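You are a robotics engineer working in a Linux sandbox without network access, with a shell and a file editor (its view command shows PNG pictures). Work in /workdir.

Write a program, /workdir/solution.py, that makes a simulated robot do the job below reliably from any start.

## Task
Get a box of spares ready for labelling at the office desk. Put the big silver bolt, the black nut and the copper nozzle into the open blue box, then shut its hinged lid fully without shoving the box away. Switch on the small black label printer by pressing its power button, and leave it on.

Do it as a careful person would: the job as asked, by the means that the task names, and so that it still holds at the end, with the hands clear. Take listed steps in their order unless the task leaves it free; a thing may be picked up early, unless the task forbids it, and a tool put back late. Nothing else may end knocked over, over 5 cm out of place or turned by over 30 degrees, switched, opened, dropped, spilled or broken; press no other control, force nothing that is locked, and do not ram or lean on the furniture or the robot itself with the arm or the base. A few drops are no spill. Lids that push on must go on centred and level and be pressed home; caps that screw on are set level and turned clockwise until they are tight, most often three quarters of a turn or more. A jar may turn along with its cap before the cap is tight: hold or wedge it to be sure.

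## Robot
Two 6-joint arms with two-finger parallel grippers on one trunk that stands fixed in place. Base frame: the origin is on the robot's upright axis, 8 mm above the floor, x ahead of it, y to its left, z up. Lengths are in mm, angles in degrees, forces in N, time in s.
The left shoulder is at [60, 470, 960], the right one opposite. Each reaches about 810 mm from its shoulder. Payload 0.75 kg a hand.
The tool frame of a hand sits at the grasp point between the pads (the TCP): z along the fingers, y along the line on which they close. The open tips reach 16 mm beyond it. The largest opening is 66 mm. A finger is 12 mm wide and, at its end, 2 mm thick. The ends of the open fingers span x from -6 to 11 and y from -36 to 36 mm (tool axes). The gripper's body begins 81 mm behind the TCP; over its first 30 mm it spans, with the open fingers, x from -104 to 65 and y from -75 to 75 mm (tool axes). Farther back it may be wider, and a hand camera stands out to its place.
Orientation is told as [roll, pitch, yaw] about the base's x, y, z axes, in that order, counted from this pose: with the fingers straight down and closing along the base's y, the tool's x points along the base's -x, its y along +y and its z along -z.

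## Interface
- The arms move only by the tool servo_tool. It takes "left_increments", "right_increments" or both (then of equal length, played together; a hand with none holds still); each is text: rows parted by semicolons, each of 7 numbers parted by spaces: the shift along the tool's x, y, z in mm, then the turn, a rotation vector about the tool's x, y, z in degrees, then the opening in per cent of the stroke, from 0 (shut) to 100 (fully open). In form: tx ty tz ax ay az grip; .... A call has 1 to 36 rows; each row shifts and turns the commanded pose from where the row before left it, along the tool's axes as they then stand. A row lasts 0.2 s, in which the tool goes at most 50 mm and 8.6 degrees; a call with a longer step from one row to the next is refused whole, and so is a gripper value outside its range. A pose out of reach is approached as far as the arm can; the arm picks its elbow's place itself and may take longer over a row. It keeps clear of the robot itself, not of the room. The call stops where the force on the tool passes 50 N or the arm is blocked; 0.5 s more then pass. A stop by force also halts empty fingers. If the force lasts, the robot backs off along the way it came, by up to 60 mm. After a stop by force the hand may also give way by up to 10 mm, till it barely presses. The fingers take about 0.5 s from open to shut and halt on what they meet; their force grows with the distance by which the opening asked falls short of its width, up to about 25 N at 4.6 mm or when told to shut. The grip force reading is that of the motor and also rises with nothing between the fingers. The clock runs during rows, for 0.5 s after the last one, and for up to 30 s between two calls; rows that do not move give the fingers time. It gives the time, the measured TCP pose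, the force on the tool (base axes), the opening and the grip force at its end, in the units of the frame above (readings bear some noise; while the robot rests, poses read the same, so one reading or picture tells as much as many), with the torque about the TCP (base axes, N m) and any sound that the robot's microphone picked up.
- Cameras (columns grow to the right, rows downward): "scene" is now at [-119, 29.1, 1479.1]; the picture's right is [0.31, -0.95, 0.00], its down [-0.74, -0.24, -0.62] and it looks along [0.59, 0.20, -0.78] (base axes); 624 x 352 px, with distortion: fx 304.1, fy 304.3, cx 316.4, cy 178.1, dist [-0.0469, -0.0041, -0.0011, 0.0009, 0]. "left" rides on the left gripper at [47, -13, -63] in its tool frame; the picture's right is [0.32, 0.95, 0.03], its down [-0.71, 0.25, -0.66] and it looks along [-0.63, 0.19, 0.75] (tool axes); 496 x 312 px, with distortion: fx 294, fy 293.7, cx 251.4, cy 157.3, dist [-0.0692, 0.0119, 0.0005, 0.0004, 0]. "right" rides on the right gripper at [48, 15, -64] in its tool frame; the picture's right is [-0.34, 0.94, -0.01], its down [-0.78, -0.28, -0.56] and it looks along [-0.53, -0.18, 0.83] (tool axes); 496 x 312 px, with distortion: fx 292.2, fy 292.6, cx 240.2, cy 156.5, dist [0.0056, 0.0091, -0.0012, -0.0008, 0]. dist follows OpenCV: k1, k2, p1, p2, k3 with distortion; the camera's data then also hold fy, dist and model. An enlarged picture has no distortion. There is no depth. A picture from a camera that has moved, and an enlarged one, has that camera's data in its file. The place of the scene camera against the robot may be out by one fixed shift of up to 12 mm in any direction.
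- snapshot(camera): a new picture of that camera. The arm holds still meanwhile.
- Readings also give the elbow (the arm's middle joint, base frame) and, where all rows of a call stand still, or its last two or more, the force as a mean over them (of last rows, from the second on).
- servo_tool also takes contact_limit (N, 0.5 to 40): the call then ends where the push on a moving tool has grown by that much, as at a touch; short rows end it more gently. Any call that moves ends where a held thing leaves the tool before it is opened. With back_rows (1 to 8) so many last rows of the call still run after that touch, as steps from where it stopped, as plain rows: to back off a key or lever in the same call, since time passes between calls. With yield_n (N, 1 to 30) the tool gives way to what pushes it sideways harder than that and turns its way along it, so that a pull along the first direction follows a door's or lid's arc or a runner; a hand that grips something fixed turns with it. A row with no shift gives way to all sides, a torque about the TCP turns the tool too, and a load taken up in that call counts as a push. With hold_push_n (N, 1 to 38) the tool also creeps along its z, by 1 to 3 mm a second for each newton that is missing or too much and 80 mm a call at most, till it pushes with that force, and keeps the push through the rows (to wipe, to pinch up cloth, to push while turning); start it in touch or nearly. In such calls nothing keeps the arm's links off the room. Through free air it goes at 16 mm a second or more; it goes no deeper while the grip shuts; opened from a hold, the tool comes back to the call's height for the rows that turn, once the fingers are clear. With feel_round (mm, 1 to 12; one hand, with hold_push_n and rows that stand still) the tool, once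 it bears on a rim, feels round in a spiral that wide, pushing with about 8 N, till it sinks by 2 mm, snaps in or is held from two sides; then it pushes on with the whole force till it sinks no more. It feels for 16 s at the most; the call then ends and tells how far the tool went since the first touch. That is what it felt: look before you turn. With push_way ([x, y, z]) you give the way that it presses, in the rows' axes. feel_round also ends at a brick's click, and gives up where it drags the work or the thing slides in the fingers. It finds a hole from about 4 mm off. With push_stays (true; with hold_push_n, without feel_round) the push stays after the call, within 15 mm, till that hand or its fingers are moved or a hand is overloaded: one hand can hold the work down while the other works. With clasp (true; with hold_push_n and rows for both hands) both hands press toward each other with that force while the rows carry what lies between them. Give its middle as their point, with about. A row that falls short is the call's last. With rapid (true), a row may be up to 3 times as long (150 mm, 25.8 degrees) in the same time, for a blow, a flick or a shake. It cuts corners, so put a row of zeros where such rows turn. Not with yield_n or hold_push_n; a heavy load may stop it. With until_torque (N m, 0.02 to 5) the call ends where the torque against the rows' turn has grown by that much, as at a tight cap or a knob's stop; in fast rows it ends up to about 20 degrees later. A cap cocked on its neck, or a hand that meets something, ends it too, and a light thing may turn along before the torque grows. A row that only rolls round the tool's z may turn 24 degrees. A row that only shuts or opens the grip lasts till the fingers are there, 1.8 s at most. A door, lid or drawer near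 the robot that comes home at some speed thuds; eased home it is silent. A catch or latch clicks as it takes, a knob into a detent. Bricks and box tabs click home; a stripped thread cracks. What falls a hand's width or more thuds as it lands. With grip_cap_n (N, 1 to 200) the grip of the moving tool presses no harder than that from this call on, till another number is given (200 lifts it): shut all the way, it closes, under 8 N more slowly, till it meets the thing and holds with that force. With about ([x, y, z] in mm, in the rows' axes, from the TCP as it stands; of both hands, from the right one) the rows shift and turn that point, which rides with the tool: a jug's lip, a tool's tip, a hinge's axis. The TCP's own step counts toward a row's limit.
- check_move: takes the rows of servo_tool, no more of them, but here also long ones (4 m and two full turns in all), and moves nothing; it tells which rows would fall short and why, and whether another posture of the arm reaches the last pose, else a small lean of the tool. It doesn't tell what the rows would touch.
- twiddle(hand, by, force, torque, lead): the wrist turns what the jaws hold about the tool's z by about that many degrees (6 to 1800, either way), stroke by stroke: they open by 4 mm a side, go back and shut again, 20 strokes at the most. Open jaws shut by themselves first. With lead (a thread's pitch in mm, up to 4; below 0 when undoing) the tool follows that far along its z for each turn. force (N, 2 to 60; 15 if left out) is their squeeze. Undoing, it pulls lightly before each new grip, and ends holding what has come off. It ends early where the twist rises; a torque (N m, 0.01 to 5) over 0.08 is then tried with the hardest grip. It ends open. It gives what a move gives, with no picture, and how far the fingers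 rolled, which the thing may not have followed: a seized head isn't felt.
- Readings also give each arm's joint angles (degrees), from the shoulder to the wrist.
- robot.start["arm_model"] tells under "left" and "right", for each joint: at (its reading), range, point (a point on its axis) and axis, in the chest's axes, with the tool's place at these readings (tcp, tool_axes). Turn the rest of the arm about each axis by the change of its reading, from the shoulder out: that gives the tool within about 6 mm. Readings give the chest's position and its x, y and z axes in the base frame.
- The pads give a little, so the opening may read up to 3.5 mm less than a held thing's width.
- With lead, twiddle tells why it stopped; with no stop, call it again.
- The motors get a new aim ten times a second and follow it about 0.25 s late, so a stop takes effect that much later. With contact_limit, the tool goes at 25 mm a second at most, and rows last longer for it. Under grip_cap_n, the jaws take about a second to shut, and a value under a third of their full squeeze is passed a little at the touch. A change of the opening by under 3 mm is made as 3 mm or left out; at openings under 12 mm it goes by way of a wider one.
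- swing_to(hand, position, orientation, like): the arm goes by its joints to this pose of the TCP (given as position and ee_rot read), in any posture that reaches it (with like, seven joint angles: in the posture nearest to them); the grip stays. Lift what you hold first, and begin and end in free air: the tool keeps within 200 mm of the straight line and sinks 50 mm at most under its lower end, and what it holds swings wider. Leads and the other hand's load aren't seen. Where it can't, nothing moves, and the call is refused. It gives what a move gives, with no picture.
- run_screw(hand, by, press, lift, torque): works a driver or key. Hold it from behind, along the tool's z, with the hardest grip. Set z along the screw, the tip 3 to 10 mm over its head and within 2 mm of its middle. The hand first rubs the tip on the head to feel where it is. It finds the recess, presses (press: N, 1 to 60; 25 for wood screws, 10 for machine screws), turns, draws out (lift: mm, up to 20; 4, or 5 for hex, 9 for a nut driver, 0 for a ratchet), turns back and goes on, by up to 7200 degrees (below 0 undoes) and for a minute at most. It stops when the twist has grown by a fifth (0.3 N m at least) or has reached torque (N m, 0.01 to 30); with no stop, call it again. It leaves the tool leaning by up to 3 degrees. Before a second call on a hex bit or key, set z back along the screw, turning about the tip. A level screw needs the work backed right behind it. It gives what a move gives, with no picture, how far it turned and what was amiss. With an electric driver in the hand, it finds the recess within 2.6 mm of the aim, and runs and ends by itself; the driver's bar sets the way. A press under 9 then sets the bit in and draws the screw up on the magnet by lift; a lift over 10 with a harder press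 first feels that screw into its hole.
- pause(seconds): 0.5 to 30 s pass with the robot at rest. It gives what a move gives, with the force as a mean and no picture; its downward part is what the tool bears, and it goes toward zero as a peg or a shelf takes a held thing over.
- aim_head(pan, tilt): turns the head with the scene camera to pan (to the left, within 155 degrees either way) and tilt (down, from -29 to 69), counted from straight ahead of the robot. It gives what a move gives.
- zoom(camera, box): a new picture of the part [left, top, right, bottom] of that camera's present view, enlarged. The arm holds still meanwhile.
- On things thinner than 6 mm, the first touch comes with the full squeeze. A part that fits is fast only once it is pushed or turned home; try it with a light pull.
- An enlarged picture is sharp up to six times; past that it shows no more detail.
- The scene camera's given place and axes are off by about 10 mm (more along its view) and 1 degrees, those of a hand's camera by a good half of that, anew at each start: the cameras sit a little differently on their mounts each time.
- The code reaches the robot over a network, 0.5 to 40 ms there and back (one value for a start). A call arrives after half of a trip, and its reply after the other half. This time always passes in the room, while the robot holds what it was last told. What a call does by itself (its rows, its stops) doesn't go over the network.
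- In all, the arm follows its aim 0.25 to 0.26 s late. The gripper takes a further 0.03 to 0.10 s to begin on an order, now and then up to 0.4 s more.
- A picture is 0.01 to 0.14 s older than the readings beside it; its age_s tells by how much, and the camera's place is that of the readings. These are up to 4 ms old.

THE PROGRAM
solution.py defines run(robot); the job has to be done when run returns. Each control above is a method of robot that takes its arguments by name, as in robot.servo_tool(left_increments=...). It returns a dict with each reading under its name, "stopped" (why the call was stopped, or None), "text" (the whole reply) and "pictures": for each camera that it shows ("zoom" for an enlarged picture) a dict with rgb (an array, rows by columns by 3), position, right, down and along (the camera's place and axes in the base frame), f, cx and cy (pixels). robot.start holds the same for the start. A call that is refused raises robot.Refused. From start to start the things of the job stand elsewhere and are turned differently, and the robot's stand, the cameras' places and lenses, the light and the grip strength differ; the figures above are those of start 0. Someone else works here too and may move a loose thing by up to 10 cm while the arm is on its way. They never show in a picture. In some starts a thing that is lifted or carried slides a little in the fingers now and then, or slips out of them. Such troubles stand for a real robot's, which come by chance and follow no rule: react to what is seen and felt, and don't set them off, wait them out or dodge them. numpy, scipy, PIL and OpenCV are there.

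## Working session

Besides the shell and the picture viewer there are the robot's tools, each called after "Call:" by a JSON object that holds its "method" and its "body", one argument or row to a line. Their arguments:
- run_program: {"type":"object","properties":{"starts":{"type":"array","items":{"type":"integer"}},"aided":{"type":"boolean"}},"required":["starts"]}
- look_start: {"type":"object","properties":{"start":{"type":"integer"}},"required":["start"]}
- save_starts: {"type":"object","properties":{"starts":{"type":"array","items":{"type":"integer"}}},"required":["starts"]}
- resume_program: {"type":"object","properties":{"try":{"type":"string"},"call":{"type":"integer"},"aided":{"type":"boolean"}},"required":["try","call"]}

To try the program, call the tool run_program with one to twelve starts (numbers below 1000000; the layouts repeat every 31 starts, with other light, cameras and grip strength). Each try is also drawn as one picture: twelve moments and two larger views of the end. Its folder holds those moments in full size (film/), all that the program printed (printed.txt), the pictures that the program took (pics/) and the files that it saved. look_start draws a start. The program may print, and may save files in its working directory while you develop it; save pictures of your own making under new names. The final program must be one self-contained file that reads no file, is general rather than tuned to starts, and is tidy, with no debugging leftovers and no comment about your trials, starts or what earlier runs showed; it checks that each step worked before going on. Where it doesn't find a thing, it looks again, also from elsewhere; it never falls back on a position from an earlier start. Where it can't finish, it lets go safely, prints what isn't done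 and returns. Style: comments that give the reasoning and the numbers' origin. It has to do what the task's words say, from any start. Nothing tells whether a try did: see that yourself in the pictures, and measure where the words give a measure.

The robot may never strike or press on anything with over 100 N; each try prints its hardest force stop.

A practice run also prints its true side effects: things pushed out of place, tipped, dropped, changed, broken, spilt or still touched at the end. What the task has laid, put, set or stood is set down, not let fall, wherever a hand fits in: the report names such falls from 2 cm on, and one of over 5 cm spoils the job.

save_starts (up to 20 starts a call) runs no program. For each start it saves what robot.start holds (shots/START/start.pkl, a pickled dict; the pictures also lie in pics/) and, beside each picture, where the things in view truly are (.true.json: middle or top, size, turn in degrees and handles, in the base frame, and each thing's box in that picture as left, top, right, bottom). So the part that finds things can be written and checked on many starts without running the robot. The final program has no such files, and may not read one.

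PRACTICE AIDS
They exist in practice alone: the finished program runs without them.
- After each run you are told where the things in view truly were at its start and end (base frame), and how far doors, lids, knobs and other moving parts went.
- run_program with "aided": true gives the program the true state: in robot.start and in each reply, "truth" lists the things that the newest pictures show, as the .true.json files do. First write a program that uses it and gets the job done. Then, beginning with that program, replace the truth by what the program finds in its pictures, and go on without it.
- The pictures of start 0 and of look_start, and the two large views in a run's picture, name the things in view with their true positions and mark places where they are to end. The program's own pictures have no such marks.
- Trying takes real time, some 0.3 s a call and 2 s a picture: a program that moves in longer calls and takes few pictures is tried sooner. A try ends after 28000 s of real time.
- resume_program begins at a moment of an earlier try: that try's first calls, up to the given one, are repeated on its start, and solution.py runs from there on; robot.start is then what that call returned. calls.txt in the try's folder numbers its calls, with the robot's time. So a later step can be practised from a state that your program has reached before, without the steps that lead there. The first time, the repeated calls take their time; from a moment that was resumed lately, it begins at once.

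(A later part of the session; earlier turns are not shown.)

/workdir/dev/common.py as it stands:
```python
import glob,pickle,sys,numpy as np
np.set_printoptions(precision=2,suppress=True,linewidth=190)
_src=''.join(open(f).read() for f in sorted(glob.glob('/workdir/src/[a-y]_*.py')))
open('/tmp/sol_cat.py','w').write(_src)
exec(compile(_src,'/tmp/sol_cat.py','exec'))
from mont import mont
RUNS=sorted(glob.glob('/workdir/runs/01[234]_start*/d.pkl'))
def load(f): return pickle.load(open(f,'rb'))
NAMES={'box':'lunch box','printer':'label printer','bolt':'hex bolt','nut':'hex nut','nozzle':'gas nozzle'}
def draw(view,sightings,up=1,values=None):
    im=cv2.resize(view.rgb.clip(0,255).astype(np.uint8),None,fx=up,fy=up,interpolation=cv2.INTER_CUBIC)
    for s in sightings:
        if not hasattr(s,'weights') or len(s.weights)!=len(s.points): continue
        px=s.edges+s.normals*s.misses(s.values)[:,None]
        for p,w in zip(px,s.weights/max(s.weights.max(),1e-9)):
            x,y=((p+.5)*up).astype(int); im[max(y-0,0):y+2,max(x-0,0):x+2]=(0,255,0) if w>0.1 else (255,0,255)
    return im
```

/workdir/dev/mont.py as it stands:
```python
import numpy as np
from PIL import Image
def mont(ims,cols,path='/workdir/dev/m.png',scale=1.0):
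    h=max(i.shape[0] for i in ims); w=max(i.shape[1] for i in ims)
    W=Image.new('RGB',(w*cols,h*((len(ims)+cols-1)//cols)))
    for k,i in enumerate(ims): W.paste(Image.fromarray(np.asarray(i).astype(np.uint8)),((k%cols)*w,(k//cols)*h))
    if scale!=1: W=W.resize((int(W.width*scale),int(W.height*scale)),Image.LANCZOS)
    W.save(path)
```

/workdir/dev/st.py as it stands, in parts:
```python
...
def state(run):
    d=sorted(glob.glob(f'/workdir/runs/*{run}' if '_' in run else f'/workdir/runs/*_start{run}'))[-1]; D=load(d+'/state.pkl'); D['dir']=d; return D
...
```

```bash
cd /workdir && ls runs/026_start23 runs/022_start8; cut -c1-200 runs/026_start23/log.txt | tail -70; tail -3 runs/026_start23/calls.txt | cut -c1-200
```

```text
runs/022_start8:
calls.txt
film
film.png
log.txt
pics
printed.txt
solution.py

runs/026_start23:
calls.txt
film
film.png
log.txt
pics
printed.txt
solution.py
 13    19 park right  
 16    20     ? printer S v1.00 m0.46 w0.37 d0.66 c-0.47 z1.0 [ 818.2 -614.1  320.4] | S v0.43 m0.32 w0.12 d0.40 c-0.12 z0.5 [ 543.6 -867.4  318.6] |
 17    20     ? printer S v0.61 m0.53 w0.39 d0.40 c-0.09 z0.8 [ 527.7 -916.5  306.4] | S v1.00 m0.51 w0.41 d0.40 c-0.53 z0.4 [ 752.4 -589.3  319.9] |
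 18    20     ? printer S v0.38 m0.78 w0.15 d0.40 c-0.09 z0.6 [ 571.2 -922.5  324.4] | S v1.00 m0.45 w0.32 d0.40 c-0.50 z1.8 [ 648.2 -622.4   52.9] |
 19    20     ? printer S v0.78 m0.94 w0.89 d0.96 c0.73 z1.1 [  52.7 -979.9  153.3] |
 20    20     ? printer S v0.75 m0.97 w0.94 d0.99 c0.72 z1.3 [  52.6 -977.   153.3] |
 20    20     + printer  S v0.75 m0.97 w0.94 d0.99 c0.72 z1.3 [  53 -977  770  153]  s1.001 new err [-0.4  3.  10.9]
 21    20     ? bolt S v1.00 m0.78 w0.56 d0.40 c0.29 z1.3 [ 614.6 -611.5  223.7] | S v1.00 m0.54 w0.47 d0.40 c0.42 z3.2 [ 625.2 -663.4  135.1] |
 22    20     ? bolt S v1.00 m0.71 w0.45 d0.83 c0.27 z1.2 [ 616.4 -617.7  224.1] | S v1.00 m0.65 w0.06 d0.40 c0.29 z1.1 [ 662.1 -553.6   55.3] |
 23    20     ? bolt S v1.00 m0.75 w0.43 d0.83 c0.35 z1.4 [ 619.  -615.7  224.2] | S v1.00 m0.48 w0.06 d0.63 c0.31 z0.7 [ 673.4 -546.8   49.4] |
 23    20 search bolt  
 23    20 park left  
 25    32 park right  
 28    34     ? bolt S v0.65 m0.89 w0.31 d0.40 c0.23 z1.2 [ 425.4 -963.7   59.3] | S v0.80 m0.83 w0.15 d0.40 c0.33 z1.1 [ 663.5 -553.1   55.3] |
 29    34     ? bolt S v0.63 m0.94 w0.48 d0.40 c0.17 z0.4 [ 426.5 -969.4   59.2] | S v0.88 m0.52 w0.36 d0.11 c0.35 z0.5 [  469.  -1091.2   323.5] |
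 30    34     ? bolt S v1.00 m0.73 w0.50 d0.76 c0.36 z1.1 [ 619.4 -613.8  224.2] | S v1.00 m0.66 w0.13 d0.40 c0.29 z1.1 [ 663.8 -551.9   55.3] |
 31    34     ? bolt S v0.86 m0.79 w0.48 d0.73 c0.42 z1.4 [ 617.1 -606.3  224.1] | S v1.00 m0.42 w0.37 d0.12 c0.42 z1.2 [ 708.  -730.4  324. ] |
 32    34     ? bolt S v1.00 m0.73 w0.49 d0.78 c0.36 z1.2 [ 619.2 -614.8  224.7] | S v1.00 m0.64 w0.16 d0.50 c0.28 z1.1 [ 660.7 -556.4  224.2] |
 33    34     ? bolt S v1.00 m0.59 w0.56 d0.54 c0.31 z0.6 [ 515.8 -479.7  316.6] | S v1.00 m0.51 w0.45 d0.35 c0.25 z0.4 [ 544.6 -334.   140.9] |
 34    34     ? bolt S v1.00 m0.49 w0.30 d0.65 c0.13 z0.5 [ 495.3 -455.1  128.6] | S v1.00 m0.44 w0.31 d0.40 c0.10 z0.4 [ 567.4 -483.4   49.9] |
 35    34     ? bolt S v1.00 m0.40 w0.35 d0.38 c0.32 z1.1 [ 586.  -272.5  136.5] | S v1.00 m0.47 w0.37 d0.13 c0.23 z1.3 [ 545.8 -331.4  139.1] |
 36    34     ? bolt S v0.62 m0.90 w0.31 d0.40 c0.23 z1.3 [ 424.9 -964.1   59.4] | S v0.87 m0.52 w0.42 d0.40 c0.36 z0.3 [  468.3 -1090.    322.9] |
 37    34     ? bolt S v0.65 m0.93 w0.46 d0.40 c0.17 z0.2 [ 426.1 -970.2   59.4] | S v0.84 m0.52 w0.36 d0.20 c0.34 z0.9 [  465.3 -1087.6   324.7] |
 38    34     ? bolt S v0.63 m0.94 w0.45 d0.40 c0.15 z0.3 [ 426.2 -968.8   59.2] | S v0.84 m0.50 w0.32 d0.20 c0.34 z0.9 [  465.3 -1087.2   324.6] |
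 39    34     ? bolt S v0.73 m0.64 w0.13 d0.40 c0.07 z1.6 [ 361.7 -689.2   44.8] | S v0.90 m0.37 w0.18 d0.11 c0.26 z0.5 [ -11.4 -729.2   53. ] |
 40    34     ? bolt S v0.69 m0.92 w0.54 d0.40 c0.23 z0.7 [ 424.6 -973.3   59.3] | S v0.54 m0.78 w0.73 d0.57 c0.43 z1.6 [ 518.5 -483.3  316.3] |
 41    34     ? bolt S v0.63 m0.93 w0.47 d0.40 c0.18 z0.6 [ 425.4 -971.3   59.4] | S v0.84 m0.51 w0.35 d0.35 c0.34 z0.5 [  468.3 -1090.5   323.6] |
 42    34     ? bolt S v1.00 m0.52 w0.34 d0.87 c0.15 z0.5 [ 493.5 -453.2  128.9] | S v1.00 m0.48 w0.46 d0.49 c0.26 z1.2 [ 518.2 -483.1  316.8] |
 43    34     ? bolt S v0.64 m0.94 w0.46 d0.40 c0.14 z0.4 [ 426.3 -969.9   59.2] | S v0.84 m0.69 w0.08 d0.40 c0.46 z1.6 [ 784.6 -925.8  223.4] |
 44    34     ? bolt S v0.63 m0.93 w0.47 d0.40 c0.18 z0.5 [ 425.4 -971.1   59.4] | S v0.89 m0.50 w0.40 d0.32 c0.35 z0.4 [  468.9 -1091.    323.3] |
 45    34     ? bolt S v0.63 m0.94 w0.45 d0.40 c0.15 z0.3 [ 426.2 -968.8   59.2] | S v0.85 m0.51 w0.38 d0.23 c0.34 z0.8 [  465.4 -1087.7   324.3] |
 46    34     ? bolt S v1.00 m0.64 w0.44 d0.60 c0.11 z1.1 [ 836.  -587.6  319.3] | S v1.00 m0.69 w0.28 d0.33 c0.22 z0.6 [ 748.2 -455.2   55.4] |
 47    34     ? bolt S v1.00 m0.65 w0.49 d0.66 c-0.00 z0.6 [ 867.5 -557.4  498.2] | S v1.00 m0.66 w0.47 d0.61 c-0.00 z0.5 [ 794.  -524.7  142.8] |
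 48    34     ? bolt S v1.00 m0.71 w0.58 d0.45 c0.00 z0.7 [ 719.2 -661.3  135.4] | S v1.00 m0.57 w0.50 d0.40 c0.40 z0.6 [ 780.  -745.   416.8] |
 51    57     ? box R v0.93 m0.95 w0.90 d0.40 c0.75 z1.0 [ 420.8 -757.8  218.3] |
 51    57     + box  R v0.93 m0.95 w0.90 d0.40 c0.75 z1.0 [ 422 -755  760  220] lid 104.8/104.8 s0.963 tied err [-1.9  0.8  1.1]
 54    62     ? box R v0.87 m0.93 w0.88 d0.40 c0.83 z0.8 [ 421.6 -753.   219.8] | R v1.00 m0.31 w0.24 d0.40 c0.55 z3.1 [ 542.6 -903.4   39.6] |
 54    62     + box  R v0.87 m0.93 w0.88 d0.40 c0.83 z0.8 [ 421 -752  759  220] lid 105.1/105.0 s0.962 tied err [-2.8  3.6 -0.4]
 57    66     ? box R v0.91 m0.94 w0.87 d0.40 c0.86 z0.1 [ 422.5 -751.3  219.7] | R v1.00 m0.20 w0.09 d0.40 c0.36 z0.2 [ 541.2 -843.1   39.3] |
 57    66     + box  R v0.91 m0.94 w0.87 d0.40 c0.86 z0.1 [ 421 -752  758  220] lid 105.0/105.0 s0.962 tied err [-2.7  3.6 -0.8]
 60    71     ? bolt R v1.00 m0.69 w0.46 d0.34 c0.14 z2.5 [  423.3 -1066.5   143. ] | R v1.00 m0.49 w0.45 d0.49 c0.31 z2.5 [  398.7 -1023.8   234.4] |
 61    71     ? bolt R v0.97 m0.53 w0.41 d0.57 c0.09 z0.6 [ 473.  -978.4   55.3] | R v1.00 m0.61 w0.44 d0.04 c0.27 z3.2 [  419.2 -1062.9   143. ] |
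 62    71     ? bolt R v1.00 m0.52 w0.40 d0.59 c0.09 z0.6 [ 473.1 -978.5   55.3] | R v1.00 m0.50 w0.48 d0.26 c0.26 z2.5 [  415.7 -1060.6   145. ] |
 64    78       first [ 0.7  0.5 -1.5]
 66    79     ? bolt R v0.89 m0.62 w0.46 d0.40 c0.43 z3.1 [  416.1 -1065.2   503.6] | R v0.95 m0.60 w0.31 d0.40 c0.03 z2.8 [ 138.8 -977.7   63. ] |
 67    79     ? bolt R v1.00 m0.42 w0.36 d0.50 c0.32 z1.6 [  393.2 -1024.5   230.9] | R v0.94 m0.37 w0.19 d0.00 c0.37 z0.5 [  415.5 -1070.9   324.6] |
 69    86       first [ 0.  -1.7  0.4]
 71    87     ? bolt R v0.88 m0.55 w0.45 d0.40 c0.37 z0.6 [ 729.4 -563.7  318.9] | R v1.00 m0.39 w0.36 d0.40 c0.02 z0.8 [ 605.  -499.3   43.5] |
 72    87     ? bolt R v0.89 m0.56 w0.55 d0.40 c0.40 z0.6 [ 772.7 -506.4  138. ] | R v0.52 m0.84 w0.09 d0.40 c0.04 z0.2 [ 764.1 -558.9  312.2] |
 74    94       first [-0.9  0.8 -1.9]
 76    95     ? bolt R v0.77 m0.89 w0.44 d0.40 c0.55 z2.1 [ 198.9 -612.2   85.3] | R v0.90 m0.39 w0.11 d0.40 c-0.38 z1.6 [  91.6 -870.8  147.7] |
 77    95     ? bolt R v0.74 m0.84 w0.35 d1.00 c0.61 z2.4 [ 199.1 -613.2   85.5] |
 79   102       first [-0.5  1.9  0.2]
 81   103     ? bolt R v0.91 m0.70 w0.62 d0.40 c0.23 z0.5 [ 732.5 -589.   322.8] | R v0.80 m0.41 w0.30 d0.40 c0.50 z1.0 [ 627.7 -623.2  236.1] |
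 82   103     ? bolt R v0.90 m0.79 w0.68 d0.69 c0.24 z0.7 [ 740.9 -588.2  298.6] | R v0.80 m0.73 w0.48 d0.74 c0.44 z0.4 [ 802.8 -515.6  493.7] |
 82   103     + bolt  R v0.90 m0.79 w0.68 d0.69 c0.24 z0.7 [ 741 -588  758  299]  s0.957 new err [537.9  17.8  -1. ]
 83   103     ? nut S v1.00 m0.97 w0.92 d0.94 c0.83 z1.2 [ 412.  -524.8   23.9] |
 84   103     ? nut S v1.00 m0.97 w0.94 d0.94 c0.89 z1.4 [ 411.2 -524.7   24.5] |
 84   103     + nut up S v1.00 m0.97 w0.94 d0.94 c0.89 z1.4 [ 411 -525  758   25]  s1.080 new err [-3.8  3.3 -0.6]
 85   103     ? nozzle S v0.00 m0.00 w0.00 d0.40 c-0.02 z0.0 [ 106.4 -926.7  332. ] | S v0.00 m0.00 w0.00 d0.40 c-0.09 z0.0 [ 485.3 -793.1  224. ] |
 85   103 search nozzle  
 85   103 park left  
 87   111 park right  
 90   117     ? nozzle S v1.00 m0.66 w0.01 d0.40 c-0.50 z3.2 [ 613.1 -637.9  409.1] | S v1.00 m0.63 w0.01 d0.40 c-0.50 z3.2 [ 643.5 -602.5  589.3] |
 91   117     ? nozzle S v0.49 m0.59 w0.01 d0.40 c-0.24 z0.3 [ 484.3 -731.7  220. ] | S v1.00 m0.65 w0.01 d0.40 c-0.50 z3.2 [ 645.2 -601.2  228.7] |
 92   117     ? nozzle S v0.29 m0.49 w0.09 d0.40 c-0.09 z0.1 [ 411.1 -211.6  169.6] | S v1.00 m0.42 w0.27 d0.40 c-0.50 z0.4 [ 564.7 -500.5  218.5] |
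 93   117     ? nozzle S v0.66 m0.73 w0.00 d0.40 c-0.29 z0.3 [ 440.9 -959.8  233.2] | S v0.70 m0.78 w0.01 d0.40 c-0.36 z3.2 [ 635.6 -612.   229.9] |
 94   117     ? nozzle S v0.00 m0.00 w0.00 d0.40 c-0.04 z0.0 [  43.8 -916.4    0. ] | S v0.00 m0.00 w0.00 d0.40 c-0.06 z0.0 [ -13.  -989.2  244. ] |
 95   117     ? nozzle S v0.85 m0.64 w0.37 d0.40 c-0.46 z2.5 [ 423.1 -983.1  413.4] | S v0.64 m0.73 w0.00 d0.40 c-0.29 z0.5 [ 441.1 -959.1  233.6] |
 96   117     ? nozzle S v0.40 m0.79 w0.22 d0.40 c-0.09 z1.3 [ 666.9 -731.1  -20.6] | S v0.82 m0.50 w0.41 d0.58 c-0.43 z0.5 [ 795.2 -667.9  141.6] |
95 126.2 s zoom
96 127.8 s zoom
97 129.3 s zoom
```

```bash
cd /workdir && ls runs/026_start23/pics | grep png | tr '\n' ' ' | cut -c1-1500; python -c "
from PIL import Image
import glob
fs=sorted(glob.glob('runs/026_start23/pics/*.png'))
print(len(fs), {Image.open(f).size for f in fs})
"; cat dev/show.py dev/st.py dev/ed.py dev/ev.sh; ls dev
```

```text
000_left.png 000_right.png 000_scene.png 001_zoom.png 002_zoom.png 003_zoom.png 011_zoom.png 012_zoom.png 013_zoom.png 019_zoom.png 020_zoom.png 021_zoom.png 023_zoom.png 024_zoom.png 025_zoom.png 026_zoom.png 027_zoom.png 033_zoom.png 034_zoom.png 036_zoom.png 037_zoom.png 038_zoom.png 039_zoom.png 040_zoom.png 042_zoom.png 043_zoom.png 044_zoom.png 045_zoom.png 046_zoom.png 047_zoom.png 049_zoom.png 050_zoom.png 051_zoom.png 052_zoom.png 053_zoom.png 054_zoom.png 056_zoom.png 057_zoom.png 061_zoom.png 064_zoom.png 068_zoom.png 072_zoom.png 073_zoom.png 074_zoom.png 079_zoom.png 080_zoom.png 085_zoom.png 086_zoom.png 091_zoom.png 092_zoom.png 097_zoom.png 098_zoom.png 099_zoom.png 100_zoom.png 101_zoom.png 108_zoom.png 109_zoom.png 110_zoom.png 111_zoom.png 112_zoom.png 114_zoom.png 115_zoom.png 116_zoom.png 
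63 {(624, 352), (624, 350), (496, 312)}
import sys,pickle,numpy as np,cv2,glob
sys.path.insert(0,'/workdir/dev'); from mont import mont
ims=[]
for a in sys.argv[2:]:
    run,nos=a.split(':'); d=glob.glob(f'/workdir/runs/*{run}')[-1] if '_' in run else sorted(glob.glob(f'/workdir/runs/*_start{run}'))[-1]
    M=pickle.load(open(d+'/marks.pkl','rb'))
    P=dict(zip([int(l.split()[0]) for l in open(d+'/calls.txt') if 'zoom' in l],sorted(glob.glob(d+'/pics/*_zoom.png'),key=lambda p:int(p.split('/')[-1].split('_')[0]))))
    if isinstance(M,list): M=dict(zip(sorted(P),M))
    for part in nos.split(','):
        r=[int(x) for x in part.split('..')]
        for n in range(r[0],r[-1]+1):
            if n not in P: continue
            im=cv2.imread(P[n])[...,::-1].copy()
            for px,w,ok in sorted(M[n],key=lambda m:m[2]):
                for p,ww in zip(px,w):
                    x,y=(p+.5).astype(int)
                    if x>=0 and y>=0: im[y:y+2,x:x+2]=((0,255,0) if ok else (255,255,0)) if ww>0.1 else (255,0,255)
            im=cv2.resize(im,(496,int(496*im.shape[0]/im.shape[1])),interpolation=cv2.INTER_AREA)
            cv2.putText(im,f'{run}:{n}',(3,16),0,.55,(255,255,0),2); ims.append(im)
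c=int(sys.argv[1]); mont(ims,c,scale=min(1,1600/(496*c)))
from common import *
def state(run):
    d=sorted(glob.glob(f'/workdir/runs/*{run}' if '_' in run else f'/workdir/runs/*_start{run}'))[-1]; D=load(d+'/state.pkl'); D['dir']=d; return D
def calls(D,a,b,hand):
    for i in range(a,b+1):
        n,k,r=D['calls'][i-1]
        if r and n!='zoom':
            rows=np.array([[float(x) for x in row.split()] for row in k.get(hand+'_increments','0 0 0 0 0 0 0').split(';')])
            print(i,n[:5],r['time_s'],len(rows),rows[:,:6].sum(0).round(),'q',np.delete(r[hand+'_joint angles'],2),'p',r[hand+'_position'],'F',r[hand+'_contact_force'],'w',r[hand+'_grip_width'],r.get('heard',''))
def rebuild(D):
    w=World()
    for k,v in D['world'].items(): setattr(w,k,np.float64(v))
    P=dict(zip([int(l.split()[0]) for l in open(D['dir']+'/calls.txt') if 'zoom' in l],sorted(glob.glob(D['dir']+'/pics/*_zoom.png'),key=lambda p:int(p.split('/')[-1].split('_')[0]))))
    def view(no):
        d=[v for v in D['views'] if v['no']==no][0]
        v=View(d['camera'],{**D['calls'][no-1][2]['pictures']['zoom'],'rgb':cv2.imread(P[no])[...,::-1]},d['readings'])
        v.unknowns,v.screens,v.T=d['unknowns'],d['screens'],d['T']; v.unhidden=np.unpackbits(d['unhidden'])[:v.unhidden.size].reshape(v.unhidden.shape); return v
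    return w,view
if __name__=='__main__': calls(state(sys.argv[1]),int(sys.argv[2]),int(sys.argv[3]),sys.argv[4])
def sub(name, *pairs):
    f = f'/workdir/{name}' if '/' in name else __import__('glob').glob(f'/workdir/src/{name}*.py')[0]
    s = open(f).read()
    for a, b in zip(pairs[::2], pairs[1::2]):
        if isinstance(a, tuple):
            assert s.count(a[0]) == 1, (s.count(a[0]), a[0])
            i = s.index(a[0]); j = s.index(a[1], i) if a[1] else len(s)
            s = s[:i] + b + s[j:]
        else:
            assert s.count(a) == 1, (s.count(a), a)
            s = s.replace(a, b)
    open(f, 'w').write(s)
#!/bin/bash
# brief events of a run number
for d in /workdir/runs/$1_*; do echo -n "== ${d##*start}: "; grep -E "lamp|EVENT|pressed False|tapped (16|2)|SETB|misfit .* 0\.(0[5-9]|[1-9])|lid -?[0-9]\.|REFUSED|Error|search|DROPPED|RELAX|WAYOUT|end cpu" $d/log.txt | sed -E 's/ +/ /g; s/^ ?([0-9]+) [0-9]+/\1/; s/\+ box . v[01]\.[0-9]+ m.*\] lid/lid/; s/ s[01]\.[0-9]+ .*//; s/EVENT servo_tool (None )?//; s/SETBACK in/!/; s/(lamp \w+ -?0\...)[0-9]*/\1/' | cut -c1-120 | tr '\n' ';'; echo; done
G.json
c_shapes_G.py
camerr.py
collect.py
colors.py
common.py
e1.py
e2.py
e3.py
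e4.py
e5.py
ed.py
ev.sh
evid.py
evid2.py
fit.py
gfit.py
lag.py
lamp.py
lib0.py
m.png
m0.png
m1.png
m2.png
mont.py
pnp.py
prof.py
show.py
st.py
summ.py
summ.txt
summ2.py
t1.py
t_acc.py
t_box.py
t_cmd.py
t_cmd2.py
t_cmd3.py
t_det.py
t_det2.py
t_det3.py
t_fing.py
t_fing2.py
t_fz.py
t_moved.py
t_plan.py
t_route.py
t_scene.py
t_why.py
v1.py
v2.py
v3.py
v4.py
v5.py
v6.py
v7.py
v8.py
v9.py
x_jab.py
zdebug.py
```

```bash
cd /workdir && cat src/c_shapes.py src/b_kin.py
```

```text
# ---------------------------------------------------------------------------- the things' shapes
#
# A shape is a few convex solids in the thing's own axes, with the origin on the desk. The
# measures come from fitting these solids to enlarged pictures; `size` scales them (all over,
# and in length alone), since the things vary by some percent. A solid's tint is the mix of red,
# green and blue that is higher inside its outline than outside; shiny solids have none.

DARK, LIGHT, SHINY = np.full(3, -0.58), np.full(3, 0.58), np.zeros(3)
BLUE, COPPER = np.array([-0.8, -0.1, 0.9]), np.array([0.75, -1.0, -0.2])


def ring(radius, height, corners=16):
    """A regular polygon with a side facing x."""
    angles = (np.arange(corners) + 0.5) * 2 * np.pi / corners
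    return np.stack([radius * np.cos(angles), radius * np.sin(angles), np.full(corners, height)], -1)


def prism(radius, bottom, top, corners=16):
    return np.vstack([ring(radius, bottom, corners), ring(radius, top, corners)])


def rounded_solid(half_length, half_width, radius, layers, blunting):
    """Rounded rectangles at each (inset, height); the corners' radius shrinks with the inset."""
    solid = []
    for inset, height in layers:
        points = ring(radius - blunting * inset, height, 20)
        straight = np.array([half_length, half_width]) - radius - (1 - blunting) * inset
        points[:, :2] += np.sign(points[:, :2]) * straight
        solid.append(points)
    return np.vstack(solid)


def block(low, high):
    """An upright block between two corners, as (middle, axes, half sizes)."""
    low, high = np.array(low, float), np.array(high, float)
    return (low + high) / 2, np.eye(3), (high - low) / 2


def moved_blocks(blocks, axes, origin, scale=1.0):
    return [(origin + axes @ middle * scale, axes @ own, half * scale) for middle, own, half in blocks]


def ramp(values, zero, one):
    return np.clip((values - zero) / (one - zero), 0, 1)


class Shape:
    """Each kind also gives its `span`, the `height` of its middle, `tints`, `solids`, `likeness`."""
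    joined = 1       # so many of the first solids share one outline; the rest are details on it
    period = 360     # the turn after which it looks the same again
    looseness = 0.4  # mm by which its true outline may differ from these solids'
    size_spread = (0.06, 0.001)

    def shows(self, index, points, eye):
        """Which points of a solid's outline can be seen from `eye`, in the thing's axes."""
        return np.full(len(points), True)

    def blocks(self, size, lid):
        return [block(solid.min(0), solid.max(0)) for solid in self.solids(size, lid)[:self.joined]]


class Box(Shape):
    """The hinge runs along x on the +y side; the lid's own axes start from the hinge."""
    tints, joined, span, height, looseness = (BLUE, BLUE), 2, 230.0, 60.0, 0.6
    HALF_LENGTH, HALF_WIDTH, RIM, FLOOR = 105.5, 69.5, 42.0, 3.6
    HINGE, LID_WIDTH, LID_DEPTH = np.array([0.0, 71.0, 44.3]), 141.5, 28.7
    OPEN, AJAR = 105.0, 2.5  # the lid's angles on its stop and on its latch
    HEADROOM = 63.0  # from floor to shut lid, less 3.5 mm for the error in a part's measured height

    def solids(self, size, lid):
        outline = self.HALF_LENGTH, self.HALF_WIDTH, 26
        tray = rounded_solid(*outline, [(9, 0), (6.7, 7), (0, self.RIM)], 0.4)
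        cover = rounded_solid(*outline, [(0.4, 0.6), (3.5, 23.6), (11.2, self.LID_DEPTH)], 0.4)
        cover[:, 1] += self.HALF_WIDTH - self.LID_WIDTH
        return [tray * size[0], (cover @ turn(0, lid) + self.HINGE) * size[0]]

    def shows(self, index, points, eye):
        """Latch and hinge stand out from the plain outline."""
        return (np.abs(points[:, 0]) > 38) & (length((points - self.HINGE)[:, 1:]) > 10)

    def blocks(self, size, lid):
        """The four walls, then the lid and its latch."""
        x, y, z, front = self.HALF_LENGTH, self.HALF_WIDTH, self.RIM + 1, -self.LID_WIDTH
        walls = [block((-x, -y, 0), (6 - x, y, z)), block((x - 6, -y, 0), (x, y, z)),
                 block((-x, -y - 2, 0), (x, 6 - y, z)), block((-x, y - 6, 0), (x, y + 4, z + 3))]
        cover = [block((-x, front, 0), (x, 0, self.LID_DEPTH)), block((-35, front - 6, 0), (35, front, 10))]
        return moved_blocks(walls + moved_blocks(cover, turn(0, -lid), self.HINGE), np.eye(3), 0, size[0])

    def likeness(self, view):
        return view.blueness


class Printer(Shape):
    """The body, and on its front (-y) the power button and the label that sticks out."""
    tints, span, height, looseness = (DARK, LIGHT, LIGHT), 190.0, 65.0, 0.6
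    size_spread = (0.006, 0.001)
    FRONT, BUTTON, LAMP = -84.8, np.array([35.2, -88.9, 83.8]), np.array([35.2, -85.5, 101.0])

    def solids(self, size, lid):
        edge = [(18.8 * (1 - np.cos(a)), 18.8 * (1 - np.sin(a))) for a in np.radians([10, 45, 80])]
        layers = [(inset, z) for inset, drop in edge for z in (13 + drop, 129.7 - drop)]
        button = prism(7.1, 0, 4) @ turn(0, 90.0) + self.BUTTON
        label = np.array([(x, y, z) for x in (-33, 33) for y, z in ((self.FRONT, 56.5), (-105.5, 47.2))])
        return [solid * size[0] for solid in (rounded_solid(64.1, 84.8, 18.8, layers, 1), button, label)]

    def shows(self, index, points, eye):
        """The lower edges are lost in the printer's shadow."""
        if index == 0:
            return points[:, 2] > 27
        return np.full(len(points), eye[1] < self.FRONT - 0.08 * length(eye))

    def blocks(self, size, lid):
        body, _, label = self.solids(size, lid)
        return [block(body.min(0) * [1, 1, 0], body.max(0)), block(label.min(0), label.max(0))]

    def likeness(self, view):
        dull = np.minimum(view.greyness, ramp(view.brightness, 0.95, 0.7))
        return np.maximum(ramp(view.brightness, 0.5, 0.3), dull) * (1 - view.blueness)


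class Part(Shape):
    """A small part, built round its own axis z. It stands on its -z end, or lies along x."""
    slope = 0.0            # of its axis as it lies
    grip_places = (0.0,)   # on its axis; it balances at the first
    leans = (-24, -12, 0, 12, 24)  # of the fingers' closing line against the desk
    periods = (60, 360)    # standing, lying

    def __init__(self, standing):
        self.standing, self.period = standing, self.periods[not standing]
        self.posture = np.eye(3) if standing else turn(1, -90 - self.slope)
        self.height = self.middle(np.ones(2))[2]

    def own_solids(self, size):
        return [solid * [1, 1, size[1]] * size[0] for solid in self.pieces]

    def sized_balls(self, size):
        """Balls (x, y, z, radius) that fill the part, in its own axes."""
        return self.balls * [1, 1, size[1], 1] * size[0]

    def middle(self, size):
        return -UP * (np.vstack(self.own_solids(size)) @ self.posture[2]).min()

    def solids(self, size, lid):
        return [solid @ self.posture.T + self.middle(size) for solid in self.own_solids(size)]

    def shows(self, index, points, eye):
        """A flat detail on an end shows only from that side."""
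        end = self.pieces[index][:, 2]
        facing = np.sign(end[0]) * unit(eye - self.height * UP) @ self.posture[:, 2]
        return np.full(len(points), np.ptp(end) > 0 or facing > 0.25)

    def closing_yaws(self):
        """Turns of the tool against the part at which the fingers close squarely on it."""
        return np.arange(0, 360, 10 if self.standing else 180)


class Nut(Part):
    """A six-sided body, and on each face its rim and its hole."""
    tints, span, width, periods = (SHINY,) * 5, 36.0, 28.6, (60, 180)
    pieces = [prism(16.5, -7.6, 7.6, 6)] + [ring(radius, z, 6) for radius in (16.5, 9) for z in (-7.6, 7.6)]
    balls, leans = np.c_[ring(9, 0, 6), np.full(6, 8.0)], (-10, 0, 10)

    def closing_yaws(self):
        return 90 + np.arange(0, 360, self.period)

    def likeness(self, view):
        dull = view.greyness * ramp(view.brightness, 1.45, 1.25)  # glare makes it light grey
        return np.maximum(dull, ramp(view.brightness, 0.55, 0.3)) * (1 - view.blueness)


class Bolt(Part):
    """Head, shank, and the head's upper flat."""
    tints, joined, span, width, looseness = (SHINY,) * 3, 2, 70.0, 18.0, 0.7
    slope, grip_places = 4.3, (-9.5, 6.0, 22.0, 38.0, -22.0)
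    pieces = prism(17.6, -46, -33.2, 6), prism(9, -33.2, 46.3), prism(17.6, -46, -33.2, 6)[[0, 5, 6, 11]]
    balls = np.array([(0, 0, -36, 17.5)] + [(0, 0, z, 10) for z in range(-20, 41, 12)])

    def likeness(self, view):
        """Only its upper facets are grey; the others mirror the desk."""
        dull = np.maximum(view.greyness, 0.5 * ramp(view.brightness, 0.8, 0.5))
        return dull * (1 - view.blueness)


class Nozzle(Part):
    """A tube, and the dark bore at each end, which tells a standing one from a lying one."""
    tints, span, width, periods = (COPPER, DARK, DARK), 50.0, 22.0, (1, 360)
    size_spread, grip_places = (0.07, 0.08), (0.0, 9.0)
    pieces = np.vstack([prism(11, -30, 8), ring(8.3, 30)]), ring(6.3, 30), ring(9, -30)
    balls = np.array([(0, 0, z, 12) for z in range(-22, 23, 11)])

    def likeness(self, view):
        return view.redness


class Fingers(Shape):
    """Both fingers in tool axes, as wedges; here `lid` is the opening."""
    tints, joined, span, looseness = (DARK, DARK), 2, 60.0, 0.15
    WEDGE = np.array([(x, y, 16) for x in (-2.2, 7.8) for y in (0.3, 1.7)]
                     + [(x, y, -48.4) for x in (-25, 20.7) for y in (6.5, 30.1)])

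    def solids(self, size, lid):
        return [(self.WEDGE + [0, lid / 2, 0]) * [1, side, 1] for side in (-1, 1)]

    def shows(self, index, points, eye):
        return points[:, 2] > -25


# ---------------------------------------------------------------------------- geometry

def turn(axis, degrees):
    """Rotation matrices about the x (0), y (1) or z (2) axis, one for each angle given."""
    angle = np.radians(degrees)
    i, j = (axis + 1) % 3, (axis + 2) % 3
    matrix = np.zeros(np.shape(angle) + (3, 3))
    matrix[..., axis, axis] = 1
    matrix[..., i, i] = matrix[..., j, j] = np.cos(angle)
    matrix[..., j, i] = np.sin(angle)
    matrix[..., i, j] = -matrix[..., j, i]
    return matrix


def rotation(vector):
    """Rotation matrix of a rotation vector in degrees."""
    return cv2.Rodrigues(np.radians(np.asarray(vector, float)))[0]


def length(vectors):
    return np.linalg.norm(vectors, axis=-1)


def unit(vectors):
    return vectors / np.maximum(length(vectors), 1e-9)[..., None]


def wrap(degrees):
    return (degrees + 180) % 360 - 180


def bearing(vector):
    return np.degrees(np.arctan2(vector[..., 1], vector[..., 0]))


def grid(*ranges):
    """All combinations of the values, as one array for each range."""
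    return [values.ravel().astype(float) for values in np.meshgrid(*ranges, indexing="ij")]


def tool_axes(yaw, pitch=0.0, lean=0.0):
    """Axes of a tool that points down, then is pitched about its closing line, leant and turned."""
    return turn(2, yaw) @ turn(0, lean) @ turn(1, pitch) @ np.diag([-1.0, 1.0, -1.0])


# ---------------------------------------------------------------------------- the arms

# Link lengths and joint ranges as arm_model gives them, without its third joint, which is fixed.
# The left arm counts its three roll joints the other way round.
SENSE = {"left": -1.0, "right": 1.0}
SHOULDER = {"left": np.array([60.0, 470.0, 960.0]), "right": np.array([60.0, -470.0, 960.0])}
UPPER_ARM, FOREARM, WRIST_TO_TCP, UPPER_ARM_CRANK = 305.85, 300.0, 200.0, 11.23
# The ranges keep a margin for the joints' errors. The elbow stays bent by 32 degrees at least:
# on a straighter arm, friction alone reads as nearly the 50 N that stop a call.
JOINT_LOW = np.array([-170.0, -95.0, 32.0, -168.0, -98.0, -165.0])
JOINT_HIGH = np.array([170.0, 66.0, 168.0, 168.0, 120.0, 165.0])
FULL_OPENING = 66.0
TIP = np.array([2.5, 0.0, 16.0])  # middle of the fingers' ends, in tool axes
TIP_HALF_WIDTH = 5.5


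def nearer_hands(point):
    return sorted(HANDS, key=lambda hand: length(point - SHOULDER[hand]))


def forward(hand, joints):
    """TCP, tool axes and elbow for joint angles (..., 6)."""
    q = np.moveaxis(np.asarray(joints, float), -1, 0)
    sense = SENSE[hand]
    waist = turn(2, sense * q[0])
    elbow = SHOULDER[hand] + (waist @ turn(1, q[1] + UPPER_ARM_CRANK))[..., 2] * UPPER_ARM
    forearm = waist @ turn(1, q[1] + q[2])
    axes = forearm @ turn(2, sense * q[3]) @ turn(1, q[4]) @ turn(2, sense * q[5])
    return elbow + forearm[..., 2] * FOREARM + axes[..., 2] * WRIST_TO_TCP, axes, elbow


def inverse(hand, tcp, axes, near=None):
    """Joint angles (elbow up) for tool poses; NaN where a pose is out of reach.

    Of the wrist's two solutions it gives the one nearer to `near`, else the less rolled one.
    """
    sense = SENSE[hand]
    wrist = tcp - axes[..., 2] * WRIST_TO_TCP - SHOULDER[hand]
    span = length(wrist)

    def corner(side, opposite):
        cosine = (side ** 2 + span ** 2 - opposite ** 2) / (2 * side * span)
        return np.degrees(np.arccos(np.where(np.abs(cosine) <= 1, cosine, np.nan)))

    waist = bearing(wrist)
    slope = np.degrees(np.arctan2(length(wrist[..., :2]), wrist[..., 2]))
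    shoulder = slope - corner(UPPER_ARM, FOREARM) - UPPER_ARM_CRANK
    forearm = slope + corner(FOREARM, UPPER_ARM)
    rest = np.swapaxes(turn(2, waist) @ turn(1, forearm), -1, -2) @ axes
    roll = sense * bearing(rest[..., 2])
    bend = np.degrees(np.arccos(np.clip(rest[..., 2, 2], -1, 1)))
    twist = sense * np.degrees(np.arctan2(rest[..., 2, 1], -rest[..., 2, 0]))
    flip = np.abs(wrap(roll - (0.0 if near is None else near[..., 3]))) > 90
    return np.stack([sense * waist, shoulder, forearm - shoulder, wrap(roll + 180 * flip),
                     np.where(flip, -bend, bend), wrap(twist + 180 * flip)], axis=-1)


def strain(joints):
    """Cost of a posture: it rises near full stretch and a straight wrist, inf out of range."""
    allowed = np.all((joints >= JOINT_LOW) & (joints <= JOINT_HIGH), axis=-1)
    cost = (0.5 * np.maximum(58 - joints[..., 2], 0) + 0.5 * np.maximum(joints[..., 2] - 145, 0)
            + 0.8 * np.maximum(22 - np.abs(joints[..., 4]), 0)
            + 0.3 * np.maximum(np.abs(joints[..., 5]) - 150, 0))
    return np.where(allowed, cost, np.inf)


def weight_moments(joints):
    """Rough moments (N m) of the arm's own weight about its joints; only two of them matter."""
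    upper = np.sin(np.radians(joints[..., 1] + UPPER_ARM_CRANK))
    fore = np.sin(np.radians(joints[..., 1] + joints[..., 2]))
    moments = np.zeros(np.shape(joints))
    moments[..., 2] = 5.0 * fore
    moments[..., 1] = 7.2 * upper + 5.0 * fore
    return moments


def motor_lag(joints, heading):
    """How far the command must lead joints that move in the sense `heading` (+1 or -1 each).

    The motors are springs that bear weight and friction. The figures come from comparing
    commands with readings: a lowering shoulder tracks, a rising one trails by up to 3 degrees.
    """
    moments = weight_moments(joints)
    friction = np.array([0.15, 0.47, 0.42, 0.18, 0.25, 0.15]) + [0, 0.09, 0, 0, 0, 0] * np.abs(moments)
    droop = np.array([0, 0.1, 0, 0, 0, 0]) + [0, 0.15, 0.1, 0, 0, 0] * moments
    return heading * friction - droop
```

```bash
cd /workdir/dev && python - <<'E'
import cv2
from mont import mont
d='/workdir/runs/026_start23/pics/'
ims=[cv2.resize(cv2.imread(d+n+'.png')[...,::-1],(496,312)) for n in ['000_scene','091_zoom','092_zoom','097_zoom','098_zoom','026_zoom']]
mont(ims,3,scale=1)
E
```

```text
(no output)
```

View /workdir/dev/m.png

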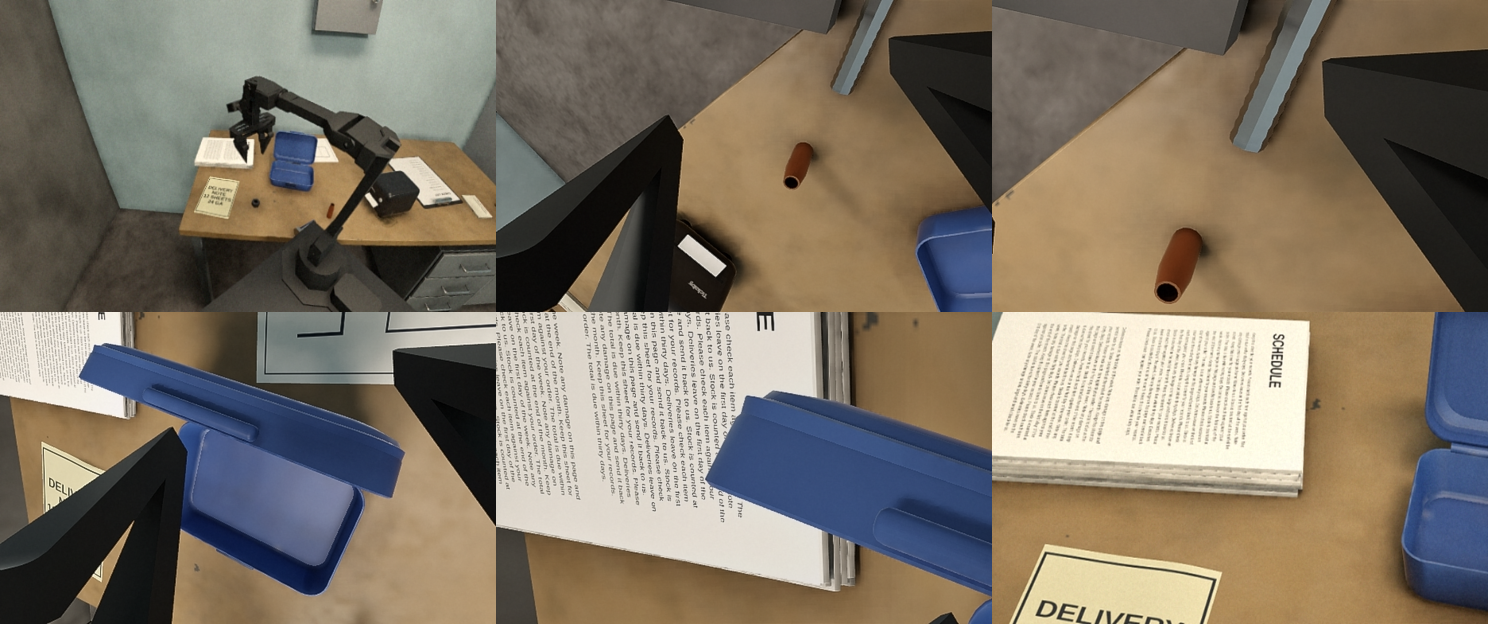

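```bash
cd /workdir/dev && cat common.py && cat t_det3.py | head -40; ls -d ../runs/0[12]*/state.pkl | sed 's/.*runs.//; s/.state.pkl//' | tr '\n' ' '
```

```text
import glob,pickle,sys,numpy as np
np.set_printoptions(precision=2,suppress=True,linewidth=190)
_src=''.join(open(f).read() for f in sorted(glob.glob('/workdir/src/[a-y]_*.py')))
open('/tmp/sol_cat.py','w').write(_src)
exec(compile(_src,'/tmp/sol_cat.py','exec'))
from mont import mont
RUNS=sorted(glob.glob('/workdir/runs/01[234]_start*/d.pkl'))
def load(f): return pickle.load(open(f,'rb'))
NAMES={'box':'lunch box','printer':'label printer','bolt':'hex bolt','nut':'hex nut','nozzle':'gas nozzle'}
def draw(view,sightings,up=1,values=None):
    im=cv2.resize(view.rgb.clip(0,255).astype(np.uint8),None,fx=up,fy=up,interpolation=cv2.INTER_CUBIC)
    for s in sightings:
        if not hasattr(s,'weights') or len(s.weights)!=len(s.points): continue
        px=s.edges+s.normals*s.misses(s.values)[:,None]
        for p,w in zip(px,s.weights/max(s.weights.max(),1e-9)):
            x,y=((p+.5)*up).astype(int); im[max(y-0,0):y+2,max(x-0,0):x+2]=(0,255,0) if w>0.1 else (255,0,255)
    return im
from common import *
R=load('/tmp/det.pkl')
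fm=lambda r:'%s v%d %s %s k%d d%.0f a%.0f seen%.2f m%.2f c%.2f det%.2f z%.1f sc%.1f'%(r[0],r[1],r[2],r[3],*r[5:14])
for n in ('bolt','nozzle'):
    print(n,'false'); [print('  ',fm(r)) for r in R if r[4]==n and r[6]>12 and r[9]>.68 and r[8]>.55 and r[11]>.45]
    print(n,'missed'); k=0
    for key in sorted({r[:2] for r in R if r[4]==n and r[14]>.7}):
        c=[r for r in R if r[:2]==key and r[4]==n and r[6]<12 and r[7]<20]; k+=1
        s=[r for r in c if r[5]==0]; p=[r for r in c if r[5]==-1]
        if not s or max(r[9] for r in s)<.75: print('  ',key,fm(max(s,key=lambda r:r[9])) if s else None,'| pred',p and 'm%.2f c%.2f d%.0f'%(p[0][9],p[0][10],p[0][6]))
    print(k)
021_start0 021_start1 021_start2 021_start24 021_start3 021_start5 021_start6 021_start7 022_start10 022_start11 022_start12 022_start13 022_start14 022_start24 022_start3 022_start5 022_start9 023_start11 023_start12 023_start13 023_start4 023_start8 023_start9 026_start15 026_start16 026_start17 026_start18 026_start19 026_start20 026_start21 026_start22 026_start25 
```

```bash
cd /workdir/dev && cat t_plan.py | head -40; python - <<'E'
from st import *
D=state('026_start25'); print(D['views'][8]['T'])
E
```

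```text
import os; os.environ['OMP_NUM_THREADS']=os.environ['OPENBLAS_NUM_THREADS']='1'
from common import *
import json,time
from multiprocessing import Pool
def truth(s):
    T={}
    for k in [s]+[int(d) for d in os.listdir('/workdir/shots') if int(d)%31==s]:
        for c in ['scene','left','right']:
            for t in json.load(open(f'/workdir/shots/{k}/pics/000_{c}.true.json'))['things']: T.setdefault(t['name'],t)
    for f in RUNS:
        if int(f[23:26])%31==s:
            for n,t in load(f)['T'].items(): T.setdefault(n,t)
    if 'label printer' not in T and 'label printer power button' in T:
        b=T['label printer power button']; yaw=bearing(np.array(b['axis']))-90
        T['label printer']=dict(yaw=yaw,centre=np.array(b['centre'])-turn(2,yaw)@[35.2,-87,0])
    return T
def mk(s):
    T=truth(s); w=World(); w.values[w.desk_unknown]=T['lunch box']['foot_top_z'][0]
    for th in w.things:
        t=T.get(NAMES[th.name])
        if t: th.suppose(th.shape,[*t['centre'][:2],0,t['yaw']+30*(th.name=='nut')+180*(th.name=='bolt'),105*(th is w.box)])
    for th in w.things:
        if th.found:
            w.sites.append(th.origin); z=T[NAMES[th.name]].get('size',[1,1,1])
            w.values[th.size_unknowns]={'box':(z[0]/210,1),'printer':(1,1),'bolt':(z[0]/93,1),'nut':(z[0]/33,1),'nozzle':(z[0]/22,z[2]/60/(z[0]/22))}[th.name]
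    return w,Planner(w,{h:Plan(joints=np.array([0,-10,100,0,90,0.])) for h in HANDS})
def job(s):
    w,P=mk(s); out='%2d '%s
    for part in w.parts:
        if not part.found: out+=part.name+' ? | '; continue
        t0=time.process_time(); best=None
        tg=P.in_box(part); best=P.transfer(sorted(HANDS,key=lambda h:length(SHOULDER[h]-w.box.origin)),part,tg)
        if best:
            r=best.release; out+='%s %s c%.0f(%.0f) t%.0f/%.0f d%.0f'%(part.name[:3],best.hand[0],best.cost,r.cost,np.degrees(np.arccos(-best.axes[2,2])),np.degrees(np.arccos(-r.axes[2,2])),r.drop); part.suppose(r.shape,r.place); out+='' if r.shape.standing else 'L'
        else: out+=part.name+' NONE'; part.forget()
        out+=' %.0fs| '%(time.process_time()-t0)
    if not os.environ.get('ALL'): return out
    def pick(f): return min(filter(None,map(f,HANDS)),key=lambda p:p.cost,default=None)
    t0=time.process_time()
    p=pick(P.lid_sweep); out+='lid '+('%s c%.0f'%(p.hand[0],p.cost) if p else 'NONE')
{'hex bolt': {'name': 'hex bolt', 'centre': [489.0, 502.0, 773.0], 'size': [85.0, 30.0, 28.0], 'yaw': -19.0, 'tilt': 0, 'foot_top_z': [759.0, 787.0]}, 'lunch box': {'name': 'lunch box', 'centre': [541.0, 636.0, 780.0], 'size': [205.0, 135.0, 42.0], 'yaw': -16.0, 'tilt': 0, 'foot_top_z': [759.0, 801.0]}, 'hex nut': {'name': 'hex nut', 'centre': [403.0, 544.0, 767.0], 'size': [36.0, 31.0, 17.0], 'yaw': 162.0, 'tilt': 0, 'foot_top_z': [759.0, 776.0]}, 'gas nozzle': {'name': 'gas nozzle', 'centre': [630.0, 517.0, 791.0], 'size': [21.0, 21.0, 64.0], 'yaw': 140.0, 'tilt': 0, 'foot_top_z': [759.0, 823.0]}, 'lunch box lid': {'name': 'lunch box lid', 'centre': [571.0, 741.0, 866.0], 'handles': [[572.0, 743.0, 936.0]], 'moves': 'turns', 'axis': [-0.96, 0.28, 0.0], 'pivot': [560.0, 703.0, 802.0], 'now': 105.0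, 'shut_open': [0.0, 105.0]}, 'label printer power button': {'name': 'label printer power button', 'centre': [763.0, 344.0, 842.0], 'handles': [[761.0, 344.0, 842.0]], 'moves': 'slides', 'axis': [1.0, 0.08, 0.0], 'now': -0.0, 'shut_open': [0.0, 2.0]}, 'delivery note': {'name': 'delivery note', 'centre': [305.0, 817.0, 759.0], 'corners': [[270.0, 693.0, 759.0], [433.0, 826.0, 759.0], [340.0, 940.0, 759.0], [177.0, 808.0, 759.0]], 'top_z': 761.0, 'own_corners': [[177.0, 808.0, 759.0], [270.0, 693.0, 759.0], [433.0, 826.0, 759.0], [340.0, 940.0, 759.0]], 'lies_open': 1.0}}
```

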